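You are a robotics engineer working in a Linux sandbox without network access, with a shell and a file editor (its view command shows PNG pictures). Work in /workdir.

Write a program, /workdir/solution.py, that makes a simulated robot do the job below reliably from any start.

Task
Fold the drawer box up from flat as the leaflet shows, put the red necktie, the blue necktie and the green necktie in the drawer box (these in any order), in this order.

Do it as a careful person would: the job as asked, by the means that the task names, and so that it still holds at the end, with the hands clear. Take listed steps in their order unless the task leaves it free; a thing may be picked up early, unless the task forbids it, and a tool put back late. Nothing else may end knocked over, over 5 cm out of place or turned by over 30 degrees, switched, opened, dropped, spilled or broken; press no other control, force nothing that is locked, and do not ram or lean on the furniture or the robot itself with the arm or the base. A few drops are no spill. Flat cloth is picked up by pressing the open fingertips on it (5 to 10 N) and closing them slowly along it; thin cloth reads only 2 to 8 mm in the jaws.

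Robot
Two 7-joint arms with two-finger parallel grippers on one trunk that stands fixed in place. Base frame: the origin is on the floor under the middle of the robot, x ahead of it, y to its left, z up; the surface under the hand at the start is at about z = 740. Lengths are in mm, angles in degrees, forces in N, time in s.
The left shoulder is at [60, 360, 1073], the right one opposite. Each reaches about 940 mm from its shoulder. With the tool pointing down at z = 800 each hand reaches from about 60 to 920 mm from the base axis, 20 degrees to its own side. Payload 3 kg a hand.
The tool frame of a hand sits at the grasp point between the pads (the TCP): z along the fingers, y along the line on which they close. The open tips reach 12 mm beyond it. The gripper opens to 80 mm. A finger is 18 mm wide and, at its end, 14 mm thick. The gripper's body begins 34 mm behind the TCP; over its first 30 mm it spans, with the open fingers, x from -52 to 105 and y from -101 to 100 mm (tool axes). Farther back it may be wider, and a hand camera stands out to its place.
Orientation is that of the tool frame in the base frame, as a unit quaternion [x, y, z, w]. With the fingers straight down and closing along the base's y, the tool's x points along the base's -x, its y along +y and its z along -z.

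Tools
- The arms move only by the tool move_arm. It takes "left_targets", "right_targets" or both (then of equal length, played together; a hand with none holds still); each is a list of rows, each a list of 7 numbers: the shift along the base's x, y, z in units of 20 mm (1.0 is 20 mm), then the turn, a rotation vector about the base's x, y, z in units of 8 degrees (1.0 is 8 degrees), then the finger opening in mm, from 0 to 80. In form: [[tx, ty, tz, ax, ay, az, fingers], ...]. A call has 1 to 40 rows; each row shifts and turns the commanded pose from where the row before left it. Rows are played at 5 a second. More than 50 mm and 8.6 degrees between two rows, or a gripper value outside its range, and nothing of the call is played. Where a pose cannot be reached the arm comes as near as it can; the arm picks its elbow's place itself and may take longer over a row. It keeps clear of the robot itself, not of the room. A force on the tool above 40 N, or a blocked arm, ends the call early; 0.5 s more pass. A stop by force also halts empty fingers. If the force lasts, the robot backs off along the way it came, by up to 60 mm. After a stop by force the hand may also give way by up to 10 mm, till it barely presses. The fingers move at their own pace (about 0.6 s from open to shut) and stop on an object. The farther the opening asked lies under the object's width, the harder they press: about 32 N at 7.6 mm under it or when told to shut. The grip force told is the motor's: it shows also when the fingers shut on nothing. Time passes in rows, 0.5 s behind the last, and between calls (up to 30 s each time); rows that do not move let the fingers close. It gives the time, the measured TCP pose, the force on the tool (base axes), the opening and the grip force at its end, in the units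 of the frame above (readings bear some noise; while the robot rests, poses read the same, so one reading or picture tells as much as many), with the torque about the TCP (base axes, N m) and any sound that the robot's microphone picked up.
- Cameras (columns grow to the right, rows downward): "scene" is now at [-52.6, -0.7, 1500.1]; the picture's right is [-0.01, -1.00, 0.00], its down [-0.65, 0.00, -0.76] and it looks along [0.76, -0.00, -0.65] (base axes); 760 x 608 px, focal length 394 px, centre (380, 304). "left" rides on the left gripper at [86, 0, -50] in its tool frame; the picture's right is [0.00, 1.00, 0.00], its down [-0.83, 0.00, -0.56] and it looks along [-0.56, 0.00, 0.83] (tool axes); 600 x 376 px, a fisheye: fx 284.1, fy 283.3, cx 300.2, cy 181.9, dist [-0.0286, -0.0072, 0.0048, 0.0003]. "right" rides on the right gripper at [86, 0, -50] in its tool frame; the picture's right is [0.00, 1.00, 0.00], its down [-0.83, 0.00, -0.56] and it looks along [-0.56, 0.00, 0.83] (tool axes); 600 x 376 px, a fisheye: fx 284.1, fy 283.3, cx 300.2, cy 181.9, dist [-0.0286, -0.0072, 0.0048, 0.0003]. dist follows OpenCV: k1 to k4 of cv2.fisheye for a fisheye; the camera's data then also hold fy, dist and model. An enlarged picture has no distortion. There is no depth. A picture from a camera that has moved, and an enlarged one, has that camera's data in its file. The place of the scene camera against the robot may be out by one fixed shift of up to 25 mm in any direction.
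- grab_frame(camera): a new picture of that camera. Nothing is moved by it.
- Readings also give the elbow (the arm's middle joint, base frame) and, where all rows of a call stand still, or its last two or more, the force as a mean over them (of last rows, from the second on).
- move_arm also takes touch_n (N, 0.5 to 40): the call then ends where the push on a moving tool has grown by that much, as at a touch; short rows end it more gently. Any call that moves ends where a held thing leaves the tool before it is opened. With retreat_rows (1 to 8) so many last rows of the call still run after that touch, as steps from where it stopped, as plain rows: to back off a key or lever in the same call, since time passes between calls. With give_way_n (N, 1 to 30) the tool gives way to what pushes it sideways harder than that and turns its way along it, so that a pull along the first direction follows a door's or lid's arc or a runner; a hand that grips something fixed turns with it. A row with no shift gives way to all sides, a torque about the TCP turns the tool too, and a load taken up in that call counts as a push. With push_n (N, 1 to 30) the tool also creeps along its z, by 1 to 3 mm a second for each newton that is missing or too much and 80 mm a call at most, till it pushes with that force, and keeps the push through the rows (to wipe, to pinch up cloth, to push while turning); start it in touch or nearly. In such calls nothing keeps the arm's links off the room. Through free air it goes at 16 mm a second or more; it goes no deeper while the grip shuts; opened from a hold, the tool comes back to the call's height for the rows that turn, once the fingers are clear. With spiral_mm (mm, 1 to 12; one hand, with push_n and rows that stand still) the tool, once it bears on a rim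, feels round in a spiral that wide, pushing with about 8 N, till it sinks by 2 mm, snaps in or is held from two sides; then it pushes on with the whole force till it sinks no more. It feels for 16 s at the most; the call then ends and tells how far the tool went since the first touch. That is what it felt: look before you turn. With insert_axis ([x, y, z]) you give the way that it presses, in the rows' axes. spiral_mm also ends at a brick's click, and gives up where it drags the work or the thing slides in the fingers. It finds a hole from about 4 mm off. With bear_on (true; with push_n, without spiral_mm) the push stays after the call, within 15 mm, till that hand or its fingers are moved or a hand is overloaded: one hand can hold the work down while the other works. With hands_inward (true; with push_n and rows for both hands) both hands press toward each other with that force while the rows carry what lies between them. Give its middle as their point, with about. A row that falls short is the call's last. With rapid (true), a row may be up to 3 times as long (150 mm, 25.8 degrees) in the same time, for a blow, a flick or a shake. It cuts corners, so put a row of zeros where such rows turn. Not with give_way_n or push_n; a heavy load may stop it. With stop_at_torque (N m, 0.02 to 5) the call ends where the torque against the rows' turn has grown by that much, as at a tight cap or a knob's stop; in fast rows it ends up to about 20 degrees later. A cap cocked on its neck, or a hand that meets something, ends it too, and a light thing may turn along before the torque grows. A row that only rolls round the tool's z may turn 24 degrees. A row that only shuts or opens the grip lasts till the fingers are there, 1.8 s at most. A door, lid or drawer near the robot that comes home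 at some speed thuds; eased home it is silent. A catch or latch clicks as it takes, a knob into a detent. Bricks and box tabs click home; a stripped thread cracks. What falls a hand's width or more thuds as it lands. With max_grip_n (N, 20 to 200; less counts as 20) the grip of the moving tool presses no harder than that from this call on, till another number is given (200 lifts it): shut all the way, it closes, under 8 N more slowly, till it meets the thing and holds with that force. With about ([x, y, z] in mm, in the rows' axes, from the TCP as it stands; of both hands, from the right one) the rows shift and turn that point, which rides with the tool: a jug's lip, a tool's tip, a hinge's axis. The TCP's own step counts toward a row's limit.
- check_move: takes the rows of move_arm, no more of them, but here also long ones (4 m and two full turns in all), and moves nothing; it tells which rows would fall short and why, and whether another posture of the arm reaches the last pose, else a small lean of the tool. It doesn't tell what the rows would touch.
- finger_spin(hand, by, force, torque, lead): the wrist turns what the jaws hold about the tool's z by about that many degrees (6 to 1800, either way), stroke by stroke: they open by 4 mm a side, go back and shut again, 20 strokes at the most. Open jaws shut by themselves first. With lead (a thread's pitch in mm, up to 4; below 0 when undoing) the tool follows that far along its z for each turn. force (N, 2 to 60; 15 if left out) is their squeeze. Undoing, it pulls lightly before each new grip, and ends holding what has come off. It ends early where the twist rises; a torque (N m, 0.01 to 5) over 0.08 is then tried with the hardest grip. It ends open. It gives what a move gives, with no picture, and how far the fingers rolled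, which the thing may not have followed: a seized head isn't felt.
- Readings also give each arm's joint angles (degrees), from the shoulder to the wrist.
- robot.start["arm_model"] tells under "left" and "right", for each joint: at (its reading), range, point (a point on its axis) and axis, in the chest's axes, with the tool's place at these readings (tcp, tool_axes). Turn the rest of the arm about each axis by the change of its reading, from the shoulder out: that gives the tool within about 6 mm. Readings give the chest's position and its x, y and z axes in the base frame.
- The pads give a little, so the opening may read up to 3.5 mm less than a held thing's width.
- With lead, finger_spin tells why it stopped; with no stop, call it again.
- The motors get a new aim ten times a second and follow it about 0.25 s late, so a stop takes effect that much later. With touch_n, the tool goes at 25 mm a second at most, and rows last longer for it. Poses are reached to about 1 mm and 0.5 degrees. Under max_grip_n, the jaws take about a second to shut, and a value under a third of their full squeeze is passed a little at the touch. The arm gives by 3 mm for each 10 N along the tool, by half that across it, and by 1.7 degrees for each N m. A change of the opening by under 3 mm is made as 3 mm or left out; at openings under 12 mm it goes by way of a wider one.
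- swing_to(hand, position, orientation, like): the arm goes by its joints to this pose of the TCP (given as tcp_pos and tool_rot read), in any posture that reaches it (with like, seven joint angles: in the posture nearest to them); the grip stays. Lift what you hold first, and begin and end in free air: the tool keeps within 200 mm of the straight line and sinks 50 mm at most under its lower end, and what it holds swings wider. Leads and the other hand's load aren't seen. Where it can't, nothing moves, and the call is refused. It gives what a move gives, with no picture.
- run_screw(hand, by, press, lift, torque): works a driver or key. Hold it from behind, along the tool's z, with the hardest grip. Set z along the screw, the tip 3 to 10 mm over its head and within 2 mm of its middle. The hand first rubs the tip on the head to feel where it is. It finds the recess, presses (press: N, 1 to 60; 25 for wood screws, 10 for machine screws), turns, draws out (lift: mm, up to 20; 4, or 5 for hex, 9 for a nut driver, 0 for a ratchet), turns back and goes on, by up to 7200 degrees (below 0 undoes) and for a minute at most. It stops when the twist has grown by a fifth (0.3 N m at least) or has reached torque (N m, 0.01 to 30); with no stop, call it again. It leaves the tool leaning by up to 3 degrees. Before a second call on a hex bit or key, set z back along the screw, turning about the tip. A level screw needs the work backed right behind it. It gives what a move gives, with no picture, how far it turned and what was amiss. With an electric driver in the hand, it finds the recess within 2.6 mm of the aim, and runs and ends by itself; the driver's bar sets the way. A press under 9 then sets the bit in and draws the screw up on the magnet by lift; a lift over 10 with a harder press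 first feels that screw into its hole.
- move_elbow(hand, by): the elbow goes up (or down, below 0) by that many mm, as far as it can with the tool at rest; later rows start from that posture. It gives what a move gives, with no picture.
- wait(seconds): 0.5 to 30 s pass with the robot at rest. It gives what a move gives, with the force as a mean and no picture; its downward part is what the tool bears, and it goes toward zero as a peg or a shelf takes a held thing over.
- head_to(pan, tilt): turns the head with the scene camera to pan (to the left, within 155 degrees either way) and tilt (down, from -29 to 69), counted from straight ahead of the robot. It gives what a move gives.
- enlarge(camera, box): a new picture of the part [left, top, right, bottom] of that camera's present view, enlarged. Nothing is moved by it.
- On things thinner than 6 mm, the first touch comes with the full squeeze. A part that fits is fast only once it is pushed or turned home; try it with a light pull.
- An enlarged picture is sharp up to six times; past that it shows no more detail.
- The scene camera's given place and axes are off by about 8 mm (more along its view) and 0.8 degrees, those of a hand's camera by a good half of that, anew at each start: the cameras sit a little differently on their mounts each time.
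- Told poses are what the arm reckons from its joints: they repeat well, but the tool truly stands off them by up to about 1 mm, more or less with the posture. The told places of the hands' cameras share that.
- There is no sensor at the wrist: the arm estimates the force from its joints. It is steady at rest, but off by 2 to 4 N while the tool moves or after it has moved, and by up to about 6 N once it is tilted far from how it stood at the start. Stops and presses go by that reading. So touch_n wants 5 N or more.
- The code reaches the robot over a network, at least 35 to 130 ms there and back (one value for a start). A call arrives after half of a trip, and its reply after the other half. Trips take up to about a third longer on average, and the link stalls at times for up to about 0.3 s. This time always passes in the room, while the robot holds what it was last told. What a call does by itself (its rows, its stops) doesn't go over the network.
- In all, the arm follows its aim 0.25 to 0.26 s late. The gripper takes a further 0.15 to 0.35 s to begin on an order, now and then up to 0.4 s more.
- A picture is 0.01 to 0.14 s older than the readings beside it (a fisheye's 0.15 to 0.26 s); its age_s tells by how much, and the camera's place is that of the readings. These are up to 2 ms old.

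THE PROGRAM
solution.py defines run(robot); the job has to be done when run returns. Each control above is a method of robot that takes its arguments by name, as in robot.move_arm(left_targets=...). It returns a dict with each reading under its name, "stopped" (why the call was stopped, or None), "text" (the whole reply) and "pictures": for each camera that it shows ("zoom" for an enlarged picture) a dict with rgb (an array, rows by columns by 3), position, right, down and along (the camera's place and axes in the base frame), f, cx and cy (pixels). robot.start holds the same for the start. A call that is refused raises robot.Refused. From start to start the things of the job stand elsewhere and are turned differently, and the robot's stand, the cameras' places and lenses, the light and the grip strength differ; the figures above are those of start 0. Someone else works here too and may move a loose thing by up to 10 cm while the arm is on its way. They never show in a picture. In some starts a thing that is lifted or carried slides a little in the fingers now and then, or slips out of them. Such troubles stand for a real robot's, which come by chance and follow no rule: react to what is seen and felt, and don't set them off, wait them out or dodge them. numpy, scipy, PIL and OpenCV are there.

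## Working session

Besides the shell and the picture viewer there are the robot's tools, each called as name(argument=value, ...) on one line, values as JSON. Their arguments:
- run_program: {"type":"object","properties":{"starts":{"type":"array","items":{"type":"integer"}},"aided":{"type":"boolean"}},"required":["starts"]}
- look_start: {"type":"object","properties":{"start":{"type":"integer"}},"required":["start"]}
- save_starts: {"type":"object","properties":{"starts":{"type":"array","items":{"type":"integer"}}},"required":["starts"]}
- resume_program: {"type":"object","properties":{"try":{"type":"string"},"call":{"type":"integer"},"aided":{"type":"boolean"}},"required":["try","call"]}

Start 0 reads:
time_s: 0.0
left_tcp_pos: [458.8, 258.4, 1042.9]
left_tool_rot: [0.0, 1.0, 0.0, 0.0]
left_ft_force: [0.0, 0.0, 0.0]
left_ft_torque: [0.0, 0.0, 0.0]
left_finger_gap: 80.0
left_finger_force: 0.0
left_joint angles: [6.1, -22.0, 7.9, 145.9, 3.6, 56.0, 11.4]
left_elbow: [15.9, 352.9, 1397.0]
right_tcp_pos: [614.4, -208.4, 1037.0]
right_tool_rot: [0.0, 1.0, 0.0, 0.0]
right_ft_force: [0.0, 0.0, 0.0]
right_ft_torque: [0.0, 0.0, 0.0]
right_finger_gap: 80.0
right_finger_force: 0.0
right_joint angles: [11.1, 6.5, 4.3, 115.5, -0.6, 58.0, 15.7]
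right_elbow: [174.0, -331.0, 1377.9]
chest position: [0.0, -0.0, 1073.0]
chest axes: [[1.0, 0.0, 0.0], [0.0, 1.0, 0.0], [0.0, 0.0, 1.0]]
head pan, tilt: [-0.3, 40.7]
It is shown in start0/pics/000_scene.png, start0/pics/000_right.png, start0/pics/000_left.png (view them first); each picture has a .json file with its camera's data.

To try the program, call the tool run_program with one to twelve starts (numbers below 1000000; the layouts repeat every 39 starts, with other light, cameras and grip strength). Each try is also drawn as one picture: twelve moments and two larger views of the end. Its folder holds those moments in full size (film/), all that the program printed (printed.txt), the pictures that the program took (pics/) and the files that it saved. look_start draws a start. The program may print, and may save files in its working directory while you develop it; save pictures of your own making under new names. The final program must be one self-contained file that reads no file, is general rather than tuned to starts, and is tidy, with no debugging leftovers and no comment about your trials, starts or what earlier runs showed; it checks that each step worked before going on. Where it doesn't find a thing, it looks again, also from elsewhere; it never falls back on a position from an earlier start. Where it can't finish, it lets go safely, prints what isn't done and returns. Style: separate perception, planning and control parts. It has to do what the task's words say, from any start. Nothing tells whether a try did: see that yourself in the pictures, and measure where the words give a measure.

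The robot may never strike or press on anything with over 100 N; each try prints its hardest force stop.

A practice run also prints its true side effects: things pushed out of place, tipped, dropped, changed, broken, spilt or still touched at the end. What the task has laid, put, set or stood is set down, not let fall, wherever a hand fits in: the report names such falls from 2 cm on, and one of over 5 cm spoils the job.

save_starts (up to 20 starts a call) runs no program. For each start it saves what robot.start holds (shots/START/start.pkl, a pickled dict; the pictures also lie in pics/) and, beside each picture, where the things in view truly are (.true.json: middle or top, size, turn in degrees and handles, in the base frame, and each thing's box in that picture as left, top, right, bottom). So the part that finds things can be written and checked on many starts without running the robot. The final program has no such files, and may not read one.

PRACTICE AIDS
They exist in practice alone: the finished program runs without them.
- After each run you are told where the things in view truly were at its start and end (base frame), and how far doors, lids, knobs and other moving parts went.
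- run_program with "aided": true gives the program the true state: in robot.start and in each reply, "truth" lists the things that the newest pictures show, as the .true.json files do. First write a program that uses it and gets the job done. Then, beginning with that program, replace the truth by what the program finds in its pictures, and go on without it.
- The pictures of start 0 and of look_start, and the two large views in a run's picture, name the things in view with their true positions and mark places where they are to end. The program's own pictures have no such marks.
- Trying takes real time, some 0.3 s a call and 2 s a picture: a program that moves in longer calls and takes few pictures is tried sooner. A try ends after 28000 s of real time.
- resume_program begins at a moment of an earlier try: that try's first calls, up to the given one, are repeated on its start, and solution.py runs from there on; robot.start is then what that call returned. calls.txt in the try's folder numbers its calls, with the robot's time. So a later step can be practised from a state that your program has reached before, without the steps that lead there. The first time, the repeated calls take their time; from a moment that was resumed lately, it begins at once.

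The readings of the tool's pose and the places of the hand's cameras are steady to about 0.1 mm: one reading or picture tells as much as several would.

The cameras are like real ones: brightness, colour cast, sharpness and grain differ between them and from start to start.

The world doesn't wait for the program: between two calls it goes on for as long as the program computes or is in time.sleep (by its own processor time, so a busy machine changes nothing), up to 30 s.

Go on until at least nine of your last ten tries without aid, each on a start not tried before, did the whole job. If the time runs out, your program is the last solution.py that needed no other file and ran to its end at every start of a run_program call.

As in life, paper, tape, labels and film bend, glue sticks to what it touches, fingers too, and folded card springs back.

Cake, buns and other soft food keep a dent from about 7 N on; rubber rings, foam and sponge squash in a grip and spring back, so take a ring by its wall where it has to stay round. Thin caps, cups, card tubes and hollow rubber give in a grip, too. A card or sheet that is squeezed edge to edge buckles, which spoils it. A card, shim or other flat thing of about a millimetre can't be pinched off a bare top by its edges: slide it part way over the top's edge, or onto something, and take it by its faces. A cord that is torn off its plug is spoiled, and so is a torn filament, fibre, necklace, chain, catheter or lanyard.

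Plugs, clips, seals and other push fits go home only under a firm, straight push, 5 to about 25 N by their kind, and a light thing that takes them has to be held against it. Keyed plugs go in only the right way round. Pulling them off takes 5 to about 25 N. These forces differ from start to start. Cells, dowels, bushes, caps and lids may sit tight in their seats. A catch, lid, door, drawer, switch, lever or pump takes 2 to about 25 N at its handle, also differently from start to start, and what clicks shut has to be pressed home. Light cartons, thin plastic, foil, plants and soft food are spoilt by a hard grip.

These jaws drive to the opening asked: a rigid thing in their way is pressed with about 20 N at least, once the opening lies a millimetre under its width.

```bash
cd /workdir; ls -laR . | head -50; cat start0/pics/*.json; nproc; free -g; python3 -V
```

```text
.:
total 16
drwxr-xr-x  4 agent agent 4096 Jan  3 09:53 .
drwxr-xr-x 22 root  root  4096 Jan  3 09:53 ..
drwxr-xr-x  2 agent agent 4096 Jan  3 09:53 pics
drwxr-xr-x  3 agent agent 4096 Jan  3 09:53 start0

./pics:
total 8
drwxr-xr-x 2 agent agent 4096 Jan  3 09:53 .
drwxr-xr-x 4 agent agent 4096 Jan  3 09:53 ..

./start0:
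total 12
drwxr-xr-x 3 agent agent 4096 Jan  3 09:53 .
drwxr-xr-x 4 agent agent 4096 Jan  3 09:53 ..
drwxr-xr-x 2 agent agent 4096 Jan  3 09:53 pics

./start0/pics:
total 1356
drwxr-xr-x 2 agent agent   4096 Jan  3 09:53 .
drwxr-xr-x 3 agent agent   4096 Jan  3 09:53 ..
-rw-r--r-- 1 agent agent    271 Jan  1  1970 000_left.json
-rw-r--r-- 1 agent agent 321002 Jan  1  1970 000_left.png
-rw-r--r-- 1 agent agent    269 Jan  1  1970 000_right.json
-rw-r--r-- 1 agent agent 373181 Jan  1  1970 000_right.png
-rw-r--r-- 1 agent agent    193 Jan  1  1970 000_scene.json
-rw-r--r-- 1 agent agent 666862 Jan  1  1970 000_scene.png
{"position": [372.7, 258.0, 1093.7], "right": [-0.0007, 1.0, 0.0021], "down": [0.8274, -0.0006, 0.5616], "along": [0.5616, 0.0021, -0.8274], "f": 284.1, "cx": 300.2, "cy": 181.9, "fy": 283.3, "dist": [-0.0286, -0.0072, 0.0048, 0.0003], "model": "fisheye", "age_s": 0.228}{"position": [527.7, -208.2, 1087.1], "right": [-0.0009, 1.0, 0.002], "down": [0.8271, -0.0004, 0.562], "along": [0.562, 0.0022, -0.8271], "f": 284.1, "cx": 300.2, "cy": 181.9, "fy": 283.3, "dist": [-0.0286, -0.0072, 0.0048, 0.0003], "model": "fisheye", "age_s": 0.228}{"position": [-52.6, -0.7, 1500.1], "right": [-0.0055, -1.0, 0.0], "down": [-0.6517, 0.0036, -0.7585], "along": [0.7584, -0.0042, -0.6517], "f": 394.2, "cx": 380.0, "cy": 304.0, "age_s": 0.053}2
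               total        used        free      shared  buff/cache   available
Mem:               3           0           3           0           0           3
Swap:              0           0           0
Python 3.13.15
```

View /workdir/start0/pics/000_scene.png

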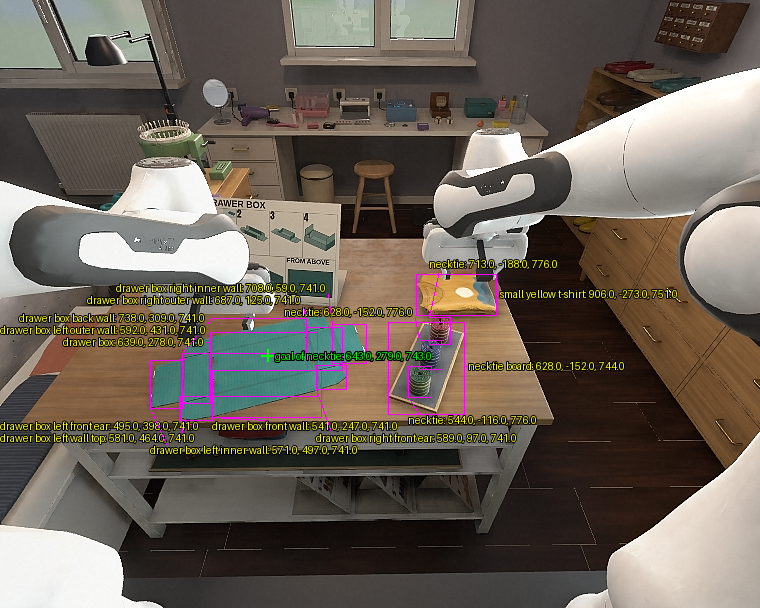

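View /workdir/start0/pics/000_right.png

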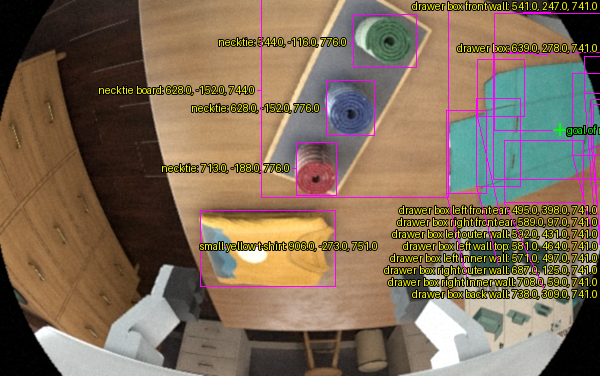

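View /workdir/start0/pics/000_left.png

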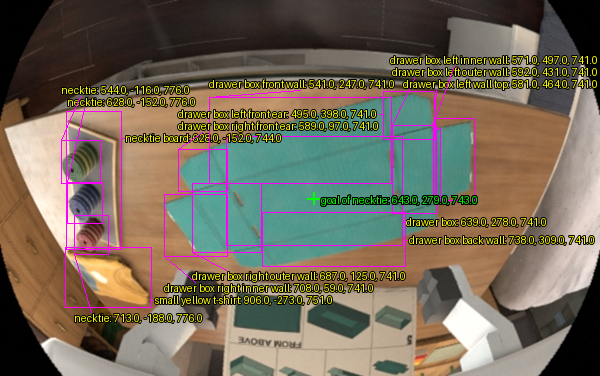

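save_starts(starts=[0,1,2,3,4,5,6,7,8,9,10,11,12,13,14,15,16,17,18,19])

```text
shots/0: start.pkl, pics/000_scene.true.json, pics/000_right.true.json, pics/000_left.true.json
shots/1: start.pkl, pics/000_scene.true.json, pics/000_right.true.json, pics/000_left.true.json
shots/2: start.pkl, pics/000_scene.true.json, pics/000_right.true.json, pics/000_left.true.json
shots/3: start.pkl, pics/000_scene.true.json, pics/000_right.true.json, pics/000_left.true.json
shots/4: start.pkl, pics/000_scene.true.json, pics/000_right.true.json, pics/000_left.true.json
shots/5: start.pkl, pics/000_scene.true.json, pics/000_right.true.json, pics/000_left.true.json
shots/6: start.pkl, pics/000_scene.true.json, pics/000_right.true.json, pics/000_left.true.json
shots/7: start.pkl, pics/000_scene.true.json, pics/000_right.true.json, pics/000_left.true.json
shots/8: start.pkl, pics/000_scene.true.json, pics/000_right.true.json, pics/000_left.true.json
shots/9: start.pkl, pics/000_scene.true.json, pics/000_right.true.json, pics/000_left.true.json
shots/10: start.pkl, pics/000_scene.true.json, pics/000_right.true.json, pics/000_left.true.json
shots/11: start.pkl, pics/000_scene.true.json, pics/000_right.true.json, pics/000_left.true.json
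shots/12: start.pkl, pics/000_scene.true.json, pics/000_right.true.json, pics/000_left.true.json
shots/13: start.pkl, pics/000_scene.true.json, pics/000_right.true.json, pics/000_left.true.json
shots/14: start.pkl, pics/000_scene.true.json, pics/000_right.true.json, pics/000_left.true.json
shots/15: start.pkl, pics/000_scene.true.json, pics/000_right.true.json, pics/000_left.true.json
shots/16: start.pkl, pics/000_scene.true.json, pics/000_right.true.json, pics/000_left.true.json
shots/17: start.pkl, pics/000_scene.true.json, pics/000_right.true.json, pics/000_left.true.json
shots/18: start.pkl, pics/000_scene.true.json, pics/000_right.true.json, pics/000_left.true.json
shots/19: start.pkl, pics/000_scene.true.json, pics/000_right.true.json, pics/000_left.true.json
```

```bash
cd /workdir; ls -R shots | head -40; ls pics | head; pip list 2>/dev/null
```

```text
shots:
0
1
10
11
12
13
14
15
16
17
18
19
2
3
4
5
6
7
8
9

shots/0:
pics
start.pkl

shots/0/pics:
000_left.json
000_left.png
000_left.true.json
000_right.json
000_right.png
000_right.true.json
000_scene.json
000_scene.png
000_scene.true.json

shots/1:
pics
start.pkl
```

save_starts(starts=[20,21,22,23,24,25,26,27,28,29,30,31,32,33,34,35,36,37,38])

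```text
shots/20: start.pkl, pics/000_scene.true.json, pics/000_right.true.json, pics/000_left.true.json
shots/21: start.pkl, pics/000_scene.true.json, pics/000_right.true.json, pics/000_left.true.json
shots/22: start.pkl, pics/000_scene.true.json, pics/000_right.true.json, pics/000_left.true.json
shots/23: start.pkl, pics/000_scene.true.json, pics/000_right.true.json, pics/000_left.true.json
shots/24: start.pkl, pics/000_scene.true.json, pics/000_right.true.json, pics/000_left.true.json
shots/25: start.pkl, pics/000_scene.true.json, pics/000_right.true.json, pics/000_left.true.json
shots/26: start.pkl, pics/000_scene.true.json, pics/000_right.true.json, pics/000_left.true.json
shots/27: start.pkl, pics/000_scene.true.json, pics/000_right.true.json, pics/000_left.true.json
shots/28: start.pkl, pics/000_scene.true.json, pics/000_right.true.json, pics/000_left.true.json
shots/29: start.pkl, pics/000_scene.true.json, pics/000_right.true.json, pics/000_left.true.json
shots/30: start.pkl, pics/000_scene.true.json, pics/000_right.true.json, pics/000_left.true.json
shots/31: start.pkl, pics/000_scene.true.json, pics/000_right.true.json, pics/000_left.true.json
shots/32: start.pkl, pics/000_scene.true.json, pics/000_right.true.json, pics/000_left.true.json
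shots/33: start.pkl, pics/000_scene.true.json, pics/000_right.true.json, pics/000_left.true.json
shots/34: start.pkl, pics/000_scene.true.json, pics/000_right.true.json, pics/000_left.true.json
shots/35: start.pkl, pics/000_scene.true.json, pics/000_right.true.json, pics/000_left.true.json
shots/36: start.pkl, pics/000_scene.true.json, pics/000_right.true.json, pics/000_left.true.json
shots/37: start.pkl, pics/000_scene.true.json, pics/000_right.true.json, pics/000_left.true.json
shots/38: start.pkl, pics/000_scene.true.json, pics/000_right.true.json, pics/000_left.true.json
```

```bash
cd /workdir; cat shots/0/pics/000_scene.true.json; echo; python3 -c "
import pickle
d=pickle.load(open('shots/0/start.pkl','rb'))
for k,v in d.items():
    if k=='pictures':
        for c,p in v.items(): print(c,{a:(b.shape if a=='rgb' else b) for a,b in p.items()})
    else: print(k,repr(v))
import numpy,scipy,cv2,PIL
print(numpy.__version__,scipy.__version__,cv2.__version__)
"; python3 -c "import mujoco"; python3 -c "import matplotlib"
```

```text
{"time_s": 0.0, "things": [{"name": "drawer box", "centre": [639.0, 278.0, 741.0], "size": [256.0, 143.0, 3.0], "yaw": -73.0, "tilt": 0, "foot_top_z": [740.0, 743.0], "box": [210, 332, 317, 396]}, {"name": "necktie", "centre": [713.0, -188.0, 776.0], "size": [51.0, 51.0, 54.0], "yaw": 157.0, "tilt": 0, "foot_top_z": [749.0, 803.0], "box": [429, 317, 450, 344]}, {"name": "drawer box inside", "top": [643.0, 279.0, 743.0], "size": [212.0, 116.0], "yaw": -73.0}, {"name": "necktie", "centre": [628.0, -152.0, 776.0], "size": [51.0, 51.0, 54.0], "yaw": -133.0, "tilt": 0, "foot_top_z": [749.0, 803.0], "box": [419, 340, 441, 369]}, {"name": "necktie", "centre": [544.0, -116.0, 776.0], "size": [51.0, 51.0, 54.0], "yaw": -63.0, "tilt": 0, "foot_top_z":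 [749.0, 803.0], "box": [408, 366, 431, 397]}, {"name": "necktie board", "centre": [628.0, -152.0, 744.0], "size": [120.0, 280.0, 9.0], "yaw": 67.0, "tilt": 0, "foot_top_z": [740.0, 749.0], "box": [388, 322, 464, 414]}, {"name": "drawer box front wall", "centre": [541.0, 247.0, 741.0], "moves": "turns", "axis": [-0.3, 0.95, 0.0], "pivot": [571.0, 257.0, 741.0], "now": 0.0, "shut_open": [90.0, 0.0], "box": [212, 370, 321, 417]}, {"name": "drawer box left front ear", "centre": [495.0, 398.0, 741.0], "handles": [[491.0, 425.0, 741.0]], "moves": "turns", "axis": [0.95, 0.3, 0.0], "pivot": [503.0, 366.0, 741.0], "now": 0.0, "shut_open": [90.0, 0.0], "box": [180, 396, 212, 420]}, {"name": "drawer box right front ear", "centre": [589.0, 97.0, 741.0], "handles": [[601.0, 73.0, 741.0]], "moves": "turns", "axis": [-0.95, -0.3, 0.0], "pivot": [578.0, 128.0, 741.0], "now": 0.0, "shut_open": [90.0, 0.0], "box": [316, 365, 346, 389]}, {"name": "drawer box left outer wall", "centre": [592.0, 431.0, 741.0], "moves": "turns", "axis": [0.95, 0.3, 0.0], "pivot": [601.0, 400.0, 741.0], "now": 0.0, "shut_open": [90.0, 0.0], "box": [182, 353, 210, 403]}, {"name": "drawer box left wall top", "centre": [581.0, 464.0, 741.0], "moves": "turns", "axis": [0.95, 0.3, 0.0], "pivot": [582.0, 460.0, 741.0], "now": 0.0, "shut_open": [90.0, 0.0], "box": [179, 359, 185, 402]}, {"name": "drawer box left inner wall", "centre": [571.0, 497.0, 741.0], "handles": [[564.0, 519.0, 741.0]], "moves": "turns", "axis": [0.95, 0.3, 0.0], "pivot": [580.0, 467.0, 741.0], "now": 0.0, "shut_open": [90.0, 0.0], "box": [150, 360, 182, 408]}, {"name": "drawer box right outer wall", "centre": [687.0, 125.0, 741.0], "moves": "turns", "axis": [-0.95, -0.3, 0.0], "pivot": [678.0, 155.0, 741.0], "now": 0.0, "shut_open": [90.0, 0.0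], "box": [307, 327, 342, 370]}, {"name": "drawer box right inner wall", "centre": [708.0, 59.0, 741.0], "handles": [[715.0, 37.0, 741.0]], "moves": "turns", "axis": [-0.95, -0.3, 0.0], "pivot": [698.0, 89.0, 741.0], "now": 0.0, "shut_open": [90.0, 0.0], "box": [332, 324, 366, 363]}, {"name": "small yellow t-shirt", "centre": [906.0, -273.0, 751.0], "corners": [[1004.0, -170.0, 742.0], [812.0, -174.0, 760.0], [819.0, -370.0, 758.0], [996.0, -373.0, 756.0]], "top_z": 774.0, "own_corners": [[878.0, -165.0, 754.0], [954.0, -165.0, 748.0], [973.0, -243.0, 749.0], [841.0, -245.0, 751.0]], "lies_open": 0.27, "neck": [901.0, -163.0, 750.0], "box": [416, 274, 496, 315]}, {"name": "drawer box back wall", "centre": [738.0, 309.0, 741.0], "moves": "turns", "axis": [0.3, -0.95, 0.0], "pivot": [708.0, 299.0, 741.0], "now": 0.0, "shut_open": [90.0, 0.0], "box": [211, 318, 306, 353]}]}
stopped None
text 'time_s: 0.0\nleft_tcp_pos: [458.8, 258.4, 1042.9]\nleft_tool_rot: [0.0, 1.0, 0.0, 0.0]\nleft_ft_force: [0.0, 0.0, 0.0]\nleft_ft_torque: [0.0, 0.0, 0.0]\nleft_finger_gap: 80.0\nleft_finger_force: 0.0\nleft_joint angles: [6.1, -22.0, 7.9, 145.9, 3.6, 56.0, 11.4]\nleft_elbow: [15.9, 352.9, 1397.0]\nright_tcp_pos: [614.4, -208.4, 1037.0]\nright_tool_rot: [0.0, 1.0, 0.0, 0.0]\nright_ft_force: [0.0, 0.0, 0.0]\nright_ft_torque: [0.0, 0.0, 0.0]\nright_finger_gap: 80.0\nright_finger_force: 0.0\nright_joint angles: [11.1, 6.5, 4.3, 115.5, -0.6, 58.0, 15.7]\nright_elbow: [174.0, -331.0, 1377.9]\nchest position: [0.0, -0.0, 1073.0]\nchest axes: [[1.0, 0.0, 0.0], [0.0, 1.0, 0.0], [0.0, 0.0, 1.0]]\nhead pan, tilt: [-0.3, 40.7]'
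time_s 0.0
left_tcp_pos [458.8, 258.4, 1042.9]
left_tool_rot [0.0, 1.0, 0.0, 0.0]
left_ft_force [0.0, 0.0, 0.0]
left_ft_torque [0.0, 0.0, 0.0]
left_finger_gap 80.0
left_finger_force 0.0
left_joint angles [6.1, -22.0, 7.9, 145.9, 3.6, 56.0, 11.4]
left_elbow [15.9, 352.9, 1397.0]
right_tcp_pos [614.4, -208.4, 1037.0]
right_tool_rot [0.0, 1.0, 0.0, 0.0]
right_ft_force [0.0, 0.0, 0.0]
right_ft_torque [0.0, 0.0, 0.0]
right_finger_gap 80.0
right_finger_force 0.0
right_joint angles [11.1, 6.5, 4.3, 115.5, -0.6, 58.0, 15.7]
right_elbow [174.0, -331.0, 1377.9]
chest position [0.0, -0.0, 1073.0]
chest axes [[1.0, 0.0, 0.0], [0.0, 1.0, 0.0], [0.0, 0.0, 1.0]]
head pan, tilt [-0.3, 40.7]
scene {'position': array([-5.2600e+01, -7.0000e-01,  1.5001e+03]), 'right': array([-0.0055, -1.    ,  0.    ]), 'down': array([-0.6517,  0.0036, -0.7585]), 'along': array([ 0.7584, -0.0042, -0.6517]), 'f': 394.2, 'cx': 380.0, 'cy': 304.0, 'age_s': 0.053, 'rgb': (608, 760, 3)}
right {'position': array([ 527.7, -208.2, 1087.1]), 'right': array([-9.e-04,  1.e+00,  2.e-03]), 'down': array([ 8.271e-01, -4.000e-04,  5.620e-01]), 'along': array([ 0.562 ,  0.0022, -0.8271]), 'f': 284.1, 'cx': 300.2, 'cy': 181.9, 'fy': 283.3, 'dist': array([-0.0286, -0.0072,  0.0048,  0.0003]), 'model': 'fisheye', 'age_s': 0.228, 'rgb': (376, 600, 3)}
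left {'position': array([ 372.7,  258. , 1093.7]), 'right': array([-7.0e-04,  1.0e+00,  2.1e-03]), 'down': array([ 8.274e-01, -6.000e-04,  5.616e-01]), 'along': array([ 0.5616,  0.0021, -0.8274]), 'f': 284.1, 'cx': 300.2, 'cy': 181.9, 'fy': 283.3, 'dist': array([-0.0286, -0.0072,  0.0048,  0.0003]), 'model': 'fisheye', 'age_s': 0.228, 'rgb': (376, 600, 3)}
arm_model {'left': {'at': [6.09, -21.99, 7.92, 145.88, 3.57, 55.98, 11.43], 'range': [[-164.0, 164.0], [-99.0, 99.0], [-164.0, 164.0], [6.0, 174.0], [-164.0, 164.0], [-33.0, 179.0], [-209.0, 119.0]], 'point': [[60.0, 360.0, 0.0], [60.0, 360.0, 0.0], [-57.7, 372.6, 293.0], [16.5, 353.2, 323.6], [372.5, 275.9, 177.0], [372.5, 275.9, 177.0], [458.8, 258.4, 69.9]], 'axis': [[0.0, 0.0, -1.0], [0.1062, 0.9943, 0.0], [0.3724, -0.0398, -0.9272], [0.2322, 0.9713, 0.0516], [-0.8123, 0.1645, 0.5596], [0.1985, 0.9801, 0.0], [0.0002, -0.0001, 1.0]], 'slides': [False, False, False, False, False, False, False], 'tcp': [458.7, 258.4, -30.1], 'tool_axes': [[-1.0, 0.0003, 0.0002], [0.0003, 1.0, 0.0001], [-0.0002, 0.0001, -1.0]]}, 'right': {'at': [11.1, 6.49, 4.32, 115.53, -0.59, 57.98, 15.73], 'range': [[-164.0, 164.0], [-99.0, 99.0], [-164.0, 164.0], [6.0, 174.0], [-164.0, 164.0], [-33.0, 179.0], [-209.0, 119.0]], 'point': [[60.0, -360.0, 0.0], [60.0, -360.0, 0.0], [95.0, -353.1, 314.0], [174.1, -331.3, 304.7], [529.9, -232.1, 171.1], [529.9, -232.1, 171.1], [614.6, -208.3, 64.2]], 'axis': [[0.0, 0.0, 1.0], [-0.1926, 0.9813, 0.0], [0.1109, 0.0218, 0.9936], [-0.2655, 0.9641, 0.0085], [0.8164, 0.2295, -0.53], [-0.2708, 0.9626, -0.0002], [0.0003, -0.0001, -1.0]], 'slides': [False, False, False, False, False, False, False], 'tcp': [614.6, -208.3, -35.8], 'tool_axes': [[-1.0, 0.0003, -0.0003], [0.0003, 1.0, -0.0001], [0.0003, -0.0001, -1.0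]]}}
2.3.5 1.16.1 4.12.0Traceback (most recent call last):
  File "<string>", line 1, in <module>
    import matplotlib
ModuleNotFoundError: No module named 'matplotlib'
```

```bash
cd /workdir; mkdir -p dev view; cat > dev/sheet.py <<'E'
import sys, pickle, numpy as np, cv2
def sheet(ims, cols, path, scale=1.0):
    h=max(i.shape[0] for i in ims); w=max(i.shape[1] for i in ims)
    rows=(len(ims)+cols-1)//cols
    out=np.zeros((rows*h,cols*w,3),np.uint8)
    for k,i in enumerate(ims):
        out[k//cols*h:k//cols*h+i.shape[0],k%cols*w:k%cols*w+i.shape[1]]=i
    if scale!=1: out=cv2.resize(out,None,fx=scale,fy=scale,interpolation=cv2.INTER_AREA)
    cv2.imwrite(path,out[...,::-1])
if __name__=='__main__':
    ims=[]
    for s in range(39):
        d=pickle.load(open(f'shots/{s}/start.pkl','rb'))
        im=d['pictures']['scene']['rgb'][170:490,60:700].copy()
        cv2.putText(im,str(s),(5,25),0,0.9,(255,255,0),2)
        ims.append(im)
    sheet(ims[:12],3,'view/s_a.png')
    sheet(ims[12:24],3,'view/s_b.png')
    sheet(ims[24:],3,'view/s_c.png')
E
python3 dev/sheet.py; python3 - <<'E'
import json,pickle
for s in range(39):
    T={}
    for c in ['scene','left','right']:
        for t in json.load(open(f'/workdir/shots/{s}/pics/000_{c}.true.json'))['things']:
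            T[(t['name'],tuple(t.get('centre',t.get('top'))))]=t
    d=pickle.load(open(f'/workdir/shots/{s}/start.pkl','rb'))
    o=[]
    for (n,c),t in T.items():
        if n in('drawer box','drawer box inside','necktie board'): o.append(f"{n[-6:]} {[int(x) for x in c]} {[int(x) for x in t['size']]} {t['yaw']}")
        elif n=='necktie': o.append(f"t{[int(x) for x in t['size']]}")
        elif not n.startswith('drawer box'): o.append(f"{n} {[int(x) for x in c]}")
    print(s,' | '.join(o))
E
```

```text
0 er box [639, 278, 741] [256, 143, 3] -73.0 | t[51, 51, 54] | inside [643, 279, 743] [212, 116] -73.0 | t[51, 51, 54] | t[51, 51, 54] |  board [628, -152, 744] [120, 280, 9] 67.0 | small yellow t-shirt [906, -273, 751]
1 er box [663, 196, 741] [256, 143, 3] -107.0 | t[51, 51, 54] | inside [666, 195, 743] [212, 116] -107.0 | t[51, 51, 54] | t[51, 51, 54] |  board [584, -202, 744] [120, 280, 9] -154.0
2 er box [693, 310, 741] [256, 143, 3] -112.0 | t[51, 51, 54] | inside [697, 309, 743] [212, 116] -112.0 | t[51, 51, 54] | t[51, 51, 54] |  board [673, -144, 744] [120, 280, 9] 39.0 | small yellow t-shirt [906, -223, 751]
3 er box [658, 298, 741] [256, 143, 3] -77.0 | t[51, 51, 54] | inside [662, 299, 743] [212, 116] -77.0 | t[51, 51, 54] | t[51, 51, 54] |  board [626, -145, 744] [120, 280, 9] 93.0
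4 er box [707, 253, 741] [256, 143, 3] -91.0 | t[51, 51, 54] | inside [711, 253, 743] [212, 116] -91.0 | t[51, 51, 54] | t[51, 51, 54] |  board [703, -174, 744] [120, 280, 9] 33.0
5 er box [698, 373, 741] [256, 143, 3] -91.0 | t[51, 51, 54] | inside [702, 373, 743] [212, 116] -91.0 | t[51, 51, 54] | t[51, 51, 54]
6 er box [619, 266, 741] [256, 143, 3] -89.0 | t[51, 51, 54] | inside [623, 266, 743] [212, 116] -89.0 | t[51, 51, 54] | t[51, 51, 54] |  board [579, -194, 744] [120, 280, 9] -83.0
7 er box [603, 176, 741] [256, 143, 3] -78.0 | t[51, 51, 54] | inside [607, 177, 743] [212, 116] -78.0 | t[51, 51, 54] | t[51, 51, 54] |  board [548, -257, 744] [120, 280, 9] 1.0
8 er box [691, 213, 741] [256, 143, 3] 102.0 | t[51, 51, 54] | inside [687, 213, 743] [212, 116] 102.0 | t[51, 51, 54] | t[51, 51, 54] |  board [659, -279, 744] [120, 280, 9] 96.0
9 er box [724, 208, 741] [256, 143, 3] -97.0 | t[51, 51, 54] | inside [728, 208, 743] [212, 116] -97.0 | t[51, 51, 54] | t[51, 51, 54] |  board [655, -124, 744] [120, 280, 9] 93.0
10 er box [542, 216, 741] [256, 143, 3] -85.0 | t[51, 51, 54] | inside [546, 217, 743] [212, 116] -85.0 | t[51, 51, 54] | t[51, 51, 54] |  board [575, -233, 744] [120, 280, 9] -17.0 | small yellow t-shirt [806, -323, 751]
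11 er box [706, 303, 741] [256, 143, 3] -110.0 | t[51, 51, 54] | inside [710, 301, 743] [212, 116] -110.0 | t[51, 51, 54] | t[51, 51, 54] |  board [679, -146, 744] [120, 280, 9] 16.0
12 er box [726, 313, 741] [256, 143, 3] -71.0 | t[51, 51, 54] | inside [729, 314, 743] [212, 116] -71.0 | t[51, 51, 54] | t[51, 51, 54] |  board [721, -120, 744] [120, 280, 9] 40.0 | small yellow t-shirt [956, -173, 751]
13 er box [604, 362, 741] [256, 143, 3] -74.0 | t[51, 51, 54] | inside [607, 363, 743] [212, 116] -74.0 | t[51, 51, 54] | t[51, 51, 54] |  board [570, -81, 744] [120, 280, 9] -80.0 | small yellow t-shirt [856, -173, 751]
14 er box [703, 120, 741] [256, 143, 3] 91.0 | t[51, 51, 54] | inside [699, 120, 743] [212, 116] 91.0 | t[51, 51, 54] | t[51, 51, 54] |  board [739, -314, 744] [120, 280, 9] -20.0
15 er box [704, 213, 741] [256, 143, 3] -80.0 | t[51, 51, 54] | inside [708, 214, 743] [212, 116] -80.0 | t[51, 51, 54] | t[51, 51, 54] |  board [644, -179, 744] [120, 280, 9] 36.0
16 er box [559, 384, 741] [256, 143, 3] -92.0 | t[51, 51, 54] | inside [563, 383, 743] [212, 116] -92.0 | t[51, 51, 54] | t[51, 51, 54] |  board [538, -90, 744] [120, 280, 9] 29.0
17 er box [623, 260, 741] [256, 143, 3] 82.0 | t[51, 51, 54] | inside [619, 261, 743] [212, 116] 82.0 | t[51, 51, 54] | t[51, 51, 54] |  board [603, -184, 744] [120, 280, 9] 49.0
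18 er box [702, 306, 741] [256, 143, 3] -75.0 | t[51, 51, 54] | inside [706, 307, 743] [212, 116] -75.0 | t[51, 51, 54] | t[51, 51, 54] |  board [698, -161, 744] [120, 280, 9] 83.0
19 er box [681, 227, 741] [256, 143, 3] -82.0 | t[51, 51, 54] | inside [685, 227, 743] [212, 116] -82.0 | t[51, 51, 54] | t[51, 51, 54] |  board [577, -220, 744] [120, 280, 9] -159.0
20 er box [646, 211, 741] [256, 143, 3] -99.0 | t[51, 51, 54] | inside [650, 210, 743] [212, 116] -99.0 | t[51, 51, 54] | t[51, 51, 54] |  board [679, -246, 744] [120, 280, 9] -28.0
21 er box [543, 206, 741] [256, 143, 3] -87.0 | t[51, 51, 54] | inside [547, 207, 743] [212, 116] -87.0 | t[51, 51, 54] | t[51, 51, 54] |  board [561, -242, 744] [120, 280, 9] -165.0
22 er box [550, 138, 741] [256, 143, 3] -104.0 | t[51, 51, 54] | inside [554, 137, 743] [212, 116] -104.0 | t[51, 51, 54] | t[51, 51, 54] |  board [555, -236, 744] [120, 280, 9] -78.0
23 er box [543, 139, 741] [256, 143, 3] -122.0 | t[51, 51, 54] | inside [546, 137, 743] [212, 116] -122.0 | t[51, 51, 54] | t[51, 51, 54] |  board [525, -235, 744] [120, 280, 9] 162.0
24 er box [708, 341, 741] [256, 143, 3] -94.0 | t[51, 51, 54] | inside [712, 340, 743] [212, 116] -94.0 | t[51, 51, 54] | t[51, 51, 54]
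25 er box [613, 362, 741] [256, 143, 3] -93.0 | t[51, 51, 54] | inside [617, 362, 743] [212, 116] -93.0 | t[51, 51, 54] | t[51, 51, 54] |  board [577, -104, 744] [120, 280, 9] 165.0 | small yellow t-shirt [856, -173, 751]
26 er box [669, 128, 741] [256, 143, 3] -124.0 | t[51, 51, 54] | inside [672, 126, 743] [212, 116] -124.0 | t[51, 51, 54] | t[51, 51, 54] |  board [635, -304, 744] [120, 280, 9] -74.0
27 er box [641, 282, 741] [256, 143, 3] 106.0 | t[51, 51, 54] | inside [638, 281, 743] [212, 116] 106.0 | t[51, 51, 54] | t[51, 51, 54] |  board [600, -100, 744] [120, 280, 9] -90.0
28 er box [589, 200, 741] [256, 143, 3] -107.0 | t[51, 51, 54] | inside [593, 199, 743] [212, 116] -107.0 | t[51, 51, 54] | t[51, 51, 54] |  board [585, -258, 744] [120, 280, 9] 151.0 | small yellow t-shirt [856, -323, 751]
29 er box [644, 349, 741] [256, 143, 3] 55.0 | t[51, 51, 54] | inside [640, 351, 743] [212, 116] 55.0 | t[51, 51, 54] | t[51, 51, 54] |  board [661, -92, 744] [120, 280, 9] -44.0 | small folded red t-shirt [620, 408, 611]
30 er box [657, 259, 741] [256, 143, 3] -98.0 | t[51, 51, 54] | inside [661, 259, 743] [212, 116] -98.0 | t[51, 51, 54] | t[51, 51, 54] |  board [639, -168, 744] [120, 280, 9] -52.0
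31 er box [613, 390, 741] [256, 143, 3] -93.0 | t[51, 51, 54] | inside [617, 390, 743] [212, 116] -93.0 | t[51, 51, 54] | t[51, 51, 54] |  board [620, -98, 744] [120, 280, 9] -41.0 | small yellow t-shirt [856, -173, 751]
32 er box [594, 266, 741] [256, 143, 3] -121.0 | t[51, 51, 54] | inside [597, 264, 743] [212, 116] -121.0 | t[51, 51, 54] | t[51, 51, 54] |  board [536, -174, 744] [120, 280, 9] 149.0 | small yellow t-shirt [856, -273, 751]
33 er box [599, 168, 741] [256, 143, 3] -98.0 | t[51, 51, 54] | inside [603, 167, 743] [212, 116] -98.0 | t[51, 51, 54] | t[51, 51, 54] |  board [543, -273, 744] [120, 280, 9] 59.0
34 er box [655, 303, 741] [256, 143, 3] -99.0 | t[51, 51, 54] | inside [659, 302, 743] [212, 116] -99.0 | t[51, 51, 54] | t[51, 51, 54] |  board [660, -163, 744] [120, 280, 9] -3.0
35 er box [598, 282, 741] [256, 143, 3] -124.0 | t[51, 51, 54] | inside [601, 279, 743] [212, 116] -124.0 | t[51, 51, 54] | t[51, 51, 54] |  board [568, -166, 744] [120, 280, 9] -54.0 | small yellow t-shirt [856, -223, 751]
36 er box [714, 327, 741] [256, 143, 3] -81.0 | t[51, 51, 54] | inside [718, 327, 743] [212, 116] -81.0 | t[51, 51, 54] | t[51, 51, 54] |  board [708, -88, 744] [120, 280, 9] -169.0
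37 er box [597, 146, 741] [256, 143, 3] -87.0 | t[51, 51, 54] | inside [601, 146, 743] [212, 116] -87.0 | t[51, 51, 54] | t[51, 51, 54] |  board [537, -230, 744] [120, 280, 9] 97.0
38 er box [712, 377, 741] [256, 143, 3] -74.0 | t[51, 51, 54] | inside [715, 378, 743] [212, 116] -74.0 | t[51, 51, 54] | t[51, 51, 54] | small folded red t-shirt [670, 408, 611]
```

View /workdir/view/s_a.png

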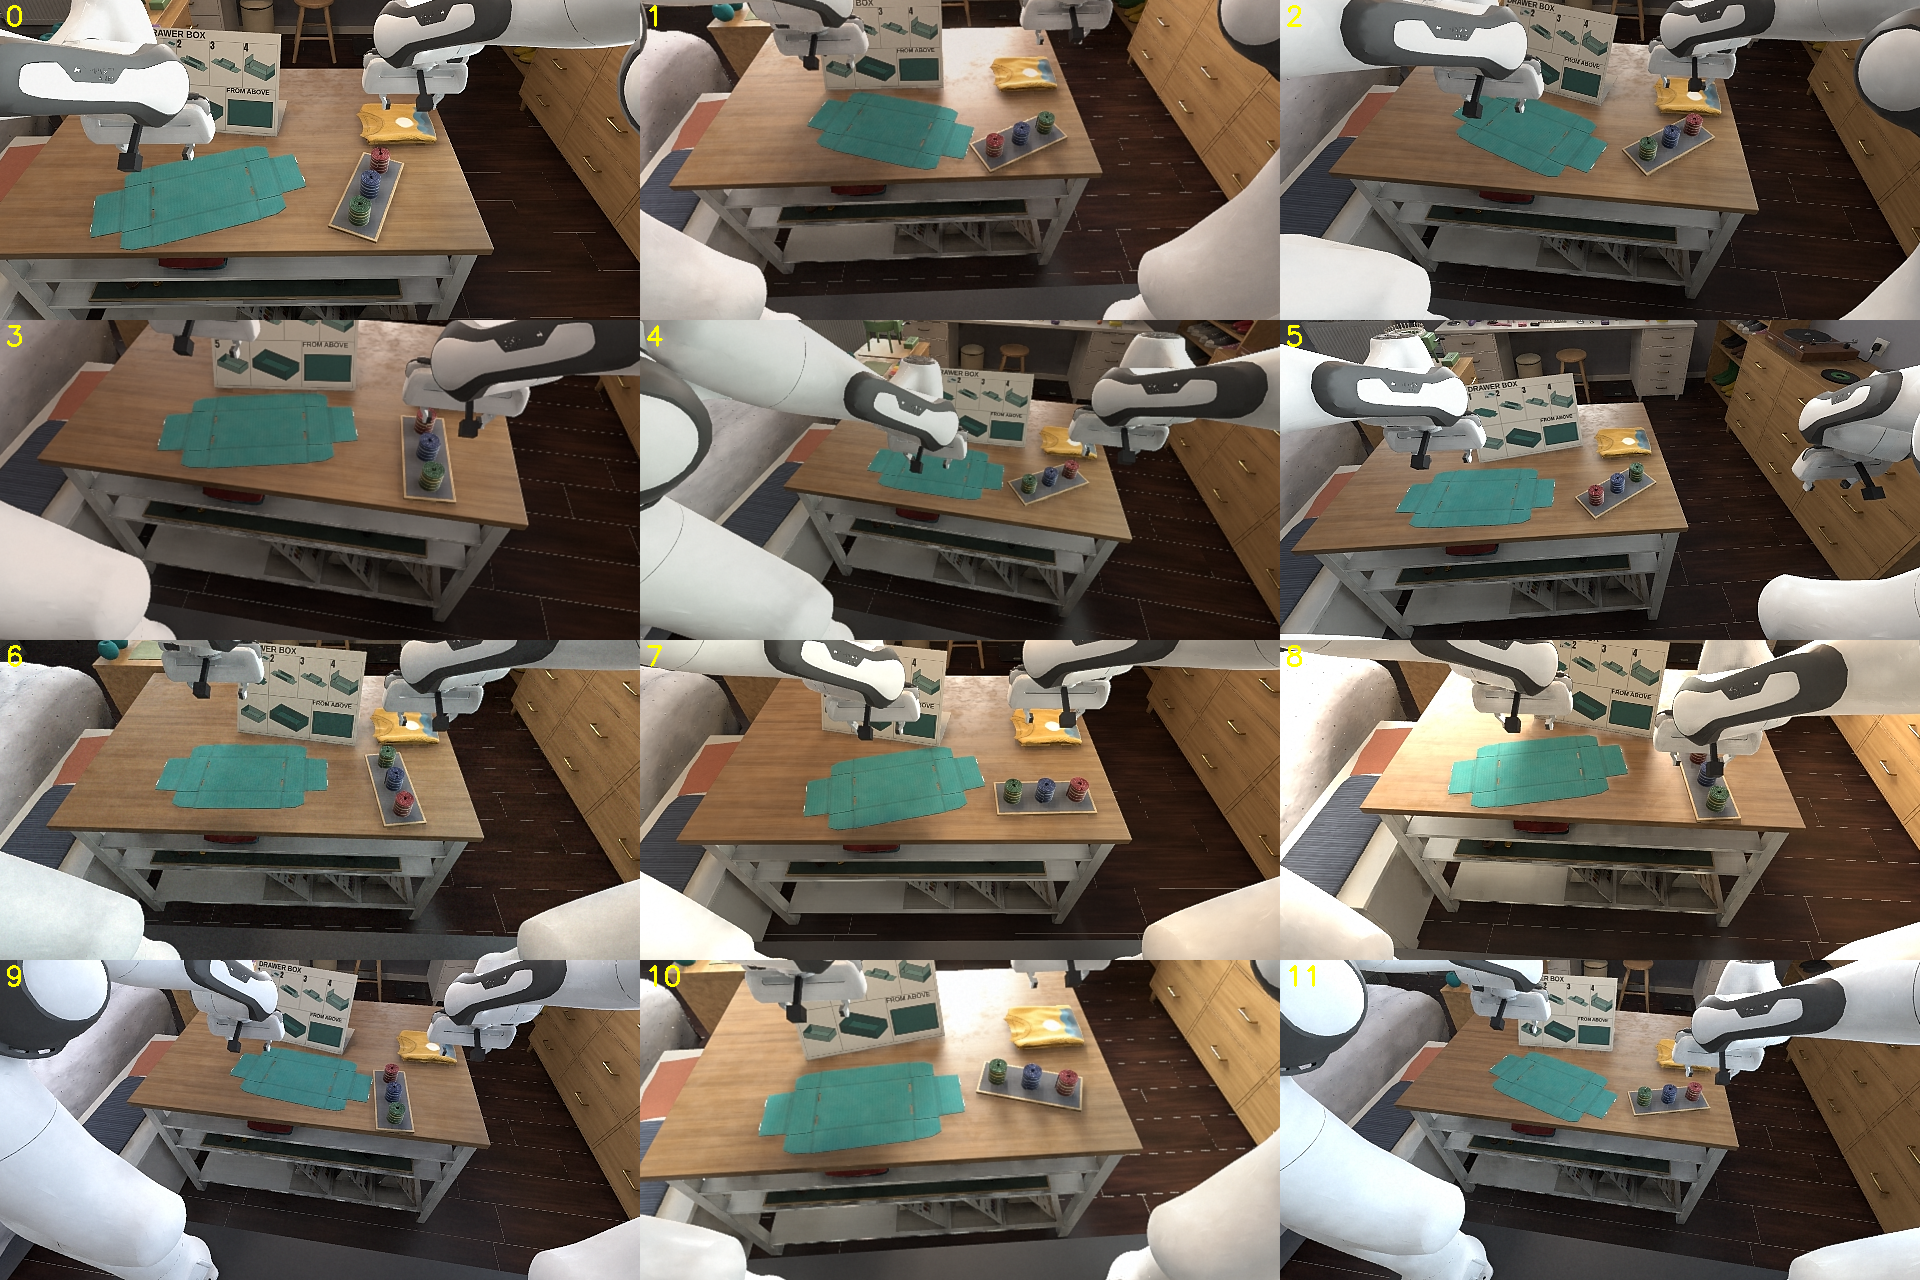

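```bash
cd /workdir; cat > solution.py <<'E'
import numpy as np
def run(robot):
    r=robot.move_arm(left_targets=[[-0.5,1.5,0.5,0,0,0,80]]*10)
    print(r['text'])
    r=robot.enlarge(camera='scene',box=[190,190,350,318])
    r=robot.enlarge(camera='scene',box=[140,280,380,440])
    r=robot.move_arm(left_targets=[[1.4,-1.4,-0.5,0,0,0,80]]*10)
    print(r['text'])
    print(r.keys())
    r=robot.enlarge(camera='left',box=[100,20,500,300])
    print({k:v for k,v in r['pictures']['zoom'].items() if k!='rgb'})
    r=robot.enlarge(camera='left',box=[300,30,540,200])
    r=robot.enlarge(camera='left',box=[100,60,300,220])
E
```

```text
(no output)
```

run_program(starts=[0], aided=true)

```text
start 0: the program ran to its end; ended at 6 s after 7 calls; force stops 0; side effects: none; picture: runs/003_start0/film.png
truly, at the start (base frame, mm): drawer box middle [639.0, 278.0, 741.0], turned -73.0 degrees; necktie middle [713.0, -188.0, 776.0], turned 157.0 degrees; drawer box inside top [643.0, 279.0, 743.0], turned -73.0 degrees; necktie middle [628.0, -152.0, 776.0], turned -133.0 degrees; necktie middle [544.0, -116.0, 776.0], turned -63.0 degrees; necktie board middle [628.0, -152.0, 744.0], turned 67.0 degrees; drawer box front wall middle [541.0, 247.0, 741.0], turned to 0.0 degrees (shut 90.0, open 0.0); drawer box left front ear middle [495.0, 398.0, 741.0], turned to 0.0 degrees (shut 90.0, open 0.0); drawer box right front ear middle [589.0, 97.0, 741.0], turned to 0.0 degrees (shut 90.0, open 0.0); drawer box left outer wall middle [592.0, 431.0, 741.0], turned to 0.0 degrees (shut 90.0, open 0.0); drawer box left wall top middle [581.0, 464.0, 741.0], turned to 0.0 degrees (shut 90.0, open 0.0); drawer box left inner wall middle [571.0, 497.0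, 741.0], turned to 0.0 degrees (shut 90.0, open 0.0); drawer box right outer wall middle [687.0, 125.0, 741.0], turned to 0.0 degrees (shut 90.0, open 0.0); drawer box right inner wall middle [708.0, 59.0, 741.0], turned to 0.0 degrees (shut 90.0, open 0.0); small yellow t-shirt middle [906.0, -273.0, 751.0], its own corners (two of the hem, then the upper outer ends) [[878.0, -165.0, 754.0], [954.0, -165.0, 748.0], [973.0, -243.0, 749.0], [841.0, -245.0, 751.0]], the middle of its top edge [901.0, -163.0, 750.0], 27% lying open; drawer box back wall middle [738.0, 309.0, 741.0], turned to 0.0 degrees (shut 90.0, open 0.0)
truly, at the end (base frame, mm): drawer box middle [639.0, 278.0, 741.0], turned -73.0 degrees; necktie middle [713.0, -188.0, 776.0], turned 157.0 degrees; drawer box inside top [643.0, 279.0, 743.0], turned -73.0 degrees; necktie middle [628.0, -152.0, 776.0], turned -133.0 degrees; necktie middle [544.0, -116.0, 776.0], turned -63.0 degrees; necktie board middle [628.0, -152.0, 744.0], turned 67.0 degrees; drawer box front wall middle [541.0, 247.0, 741.0], turned to 0.0 degrees (shut 90.0, open 0.0); drawer box back wall middle [738.0, 309.0, 741.0], turned to 0.0 degrees (shut 90.0, open 0.0); drawer box left outer wall middle [592.0, 431.0, 741.0], turned to 0.0 degrees (shut 90.0, open 0.0); drawer box right outer wall middle [687.0, 125.0, 741.0], turned to 0.0 degrees (shut 90.0, open 0.0); drawer box left front ear middle [495.0, 398.0, 741.0], turned to 0.0 degrees (shut 90.0, open 0.0); drawer box left back ear middle [689.0, 458.0, 741.0], turned to 0.0 degrees (shut 90.0, open 0.0); drawer box right front ear middle [589.0, 97.0, 741.0], turned to 0.0 degrees (shut 90.0, open 0.0); drawer box right back ear middle [783.0, 158.0, 741.0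], turned to 0.0 degrees (shut 90.0, open 0.0); drawer box left wall top middle [581.0, 464.0, 741.0], turned to 0.0 degrees (shut 90.0, open 0.0); drawer box right wall top middle [697.0, 92.0, 741.0], turned to 0.0 degrees (shut 90.0, open 0.0)
truly, parts that move: drawer box front wall turns from 90 (shut) to 0 (open) degrees: 0 at the start, 0 to 0 on the way, 0 at the end; drawer box left front ear turns from 90 (shut) to 0 (open) degrees: 0 at the start, 0 to 0 on the way, 0 at the end; drawer box right front ear turns from 90 (shut) to 0 (open) degrees: 0 at the start, 0 to 0 on the way, 0 at the end; drawer box left outer wall turns from 90 (shut) to 0 (open) degrees: 0 at the start, 0 to 0 on the way, 0 at the end; drawer box left wall top turns from 90 (shut) to 0 (open) degrees: 0 at the start, 0 to 0 on the way, 0 at the end; drawer box left inner wall turns from 90 (shut) to 0 (open) degrees: 0 at the start, 0 to 0 on the way, 0 at the end; drawer box right outer wall turns from 90 (shut) to 0 (open) degrees: 0 at the start, 0 to 0 on the way, 0 at the end; drawer box right inner wall turns from 90 (shut) to 0 (open) degrees: 0 at the start, 0 to 0 on the way, 0 at the end
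time_s: 2.6
left_tcp_pos: [358.5, 558.6, 1143.4]
left_tool_rot: [0.001, 1.0, -0.001, 0.001]
left_ft_force: [-0.1, -0.1, -1.0]
left_ft_torque: [0.23, 0.02, 0.08]
left_finger_gap: 80.0
left_finger_force: 0.1
left_joint angles: [-10.6, -38.7, -18.7, 142.0, -11.8, 75.5, -22.4]
left_elbow: [-78.9, 361.0, 1368.0]
right_tcp_pos: [614.5, -208.6, 1037.0]
right_tool_rot: [0.0, 1.0, 0.0, 0.0]
right_ft_force: [-0.2, 0.1, -0.6]
right_ft_torque: [-0.09, -0.09, 0.17]
right_finger_gap: 80.0
right_finger_force: 0.0
right_joint angles: [11.1, 6.5, 4.3, 115.6, -0.6, 58.0, 15.7]
right_elbow: [174.0, -331.0, 1377.9]
left joints allow a turn about the tool's z of: [230.0, -210.0]
chest position: [0.0, -0.1, 1073.0]
chest axes: [[1.0, 0.0001, -0.0001], [-0.0001, 1.0, 0.0001], [0.0001, -0.0001, 1.0]]
head pan, tilt: [-0.3, 40.7]
time_s: 6.1
left_tcp_pos: [637.7, 280.5, 1043.5]
left_tool_rot: [0.0, 1.0, 0.0, 0.0]
left_ft_force: [-0.1, 0.0, -0.2]
left_ft_torque: [0.12, -0.12, 0.09]
left_finger_gap: 80.0
left_finger_force: 0.1
left_joint angles: [6.4, 7.5, 1.5, 113.2, -0.2, 59.3, 8.0]
left_elbow: [182.0, 344.1, 1376.0]
right_tcp_pos: [614.3, -208.4, 1037.0]
right_tool_rot: [0.0, 1.0, 0.0, 0.0]
right_ft_force: [-0.3, 0.0, -0.3]
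right_ft_torque: [-0.15, -0.06, 0.03]
right_finger_gap: 80.0
right_finger_force: 0.1
right_joint angles: [11.1, 6.5, 4.3, 115.5, -0.6, 58.0, 15.7]
right_elbow: [174.0, -331.0, 1377.9]
left joints allow a turn about the tool's z of: [220.0, -110.0]
chest position: [0.0, -0.0, 1073.0]
chest axes: [[1.0, -0.0001, 0.0], [0.0001, 1.0, 0.0], [0.0, 0.0, 1.0]]
head pan, tilt: [-0.3, 40.7]
dict_keys(['stopped', 'text', 'time_s', 'left_tcp_pos', 'left_tool_rot', 'left_ft_force', 'left_ft_torque', 'left_finger_gap', 'left_finger_force', 'left_joint angles', 'left_elbow', 'right_tcp_pos', 'right_tool_rot', 'right_ft_force', 'right_ft_torque', 'right_finger_gap', 'right_finger_force', 'right_joint angles', 'right_elbow', "left joints allow a turn about the tool's z of", 'chest position', 'chest axes', 'head pan, tilt', 'truth', 'pictures'])
{'position': array([ 551.7,  279.8, 1094.5]), 'right': array([-8.0e-04,  1.0e+00,  2.2e-03]), 'down': array([ 8.273e-01, -5.000e-04,  5.617e-01]), 'along': array([ 0.5617,  0.0022, -0.8273]), 'f': 287.0, 'cx': 300.4, 'cy': 340.7, 'age_s': 0.234}
```

```bash
cd /workdir; ls -R runs/003_start0; cat runs/003_start0/calls.txt
```

```text
runs/003_start0:
calls.txt
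film
film.png
pics
printed.txt
solution.py

runs/003_start0/film:
00_0s.png
01_0s.png
02_0s.png
03_6s.png
04_6s.png
05_6s.png
06_6s.png
07_6s.png
08_6s.png
09_6s.png
10_6s.png
11_6s.png

runs/003_start0/pics:
000_left.json
000_left.png
000_right.json
000_right.png
000_scene.json
000_scene.png
002_zoom.json
002_zoom.png
003_zoom.json
003_zoom.png
006_zoom.json
006_zoom.png
007_zoom.json
007_zoom.png
008_zoom.json
008_zoom.png
1 2.6 s move_arm
2 2.6 s enlarge
3 2.7 s enlarge
4 6.1 s move_arm
5 6.1 s enlarge
6 6.2 s enlarge
7 6.3 s enlarge
```

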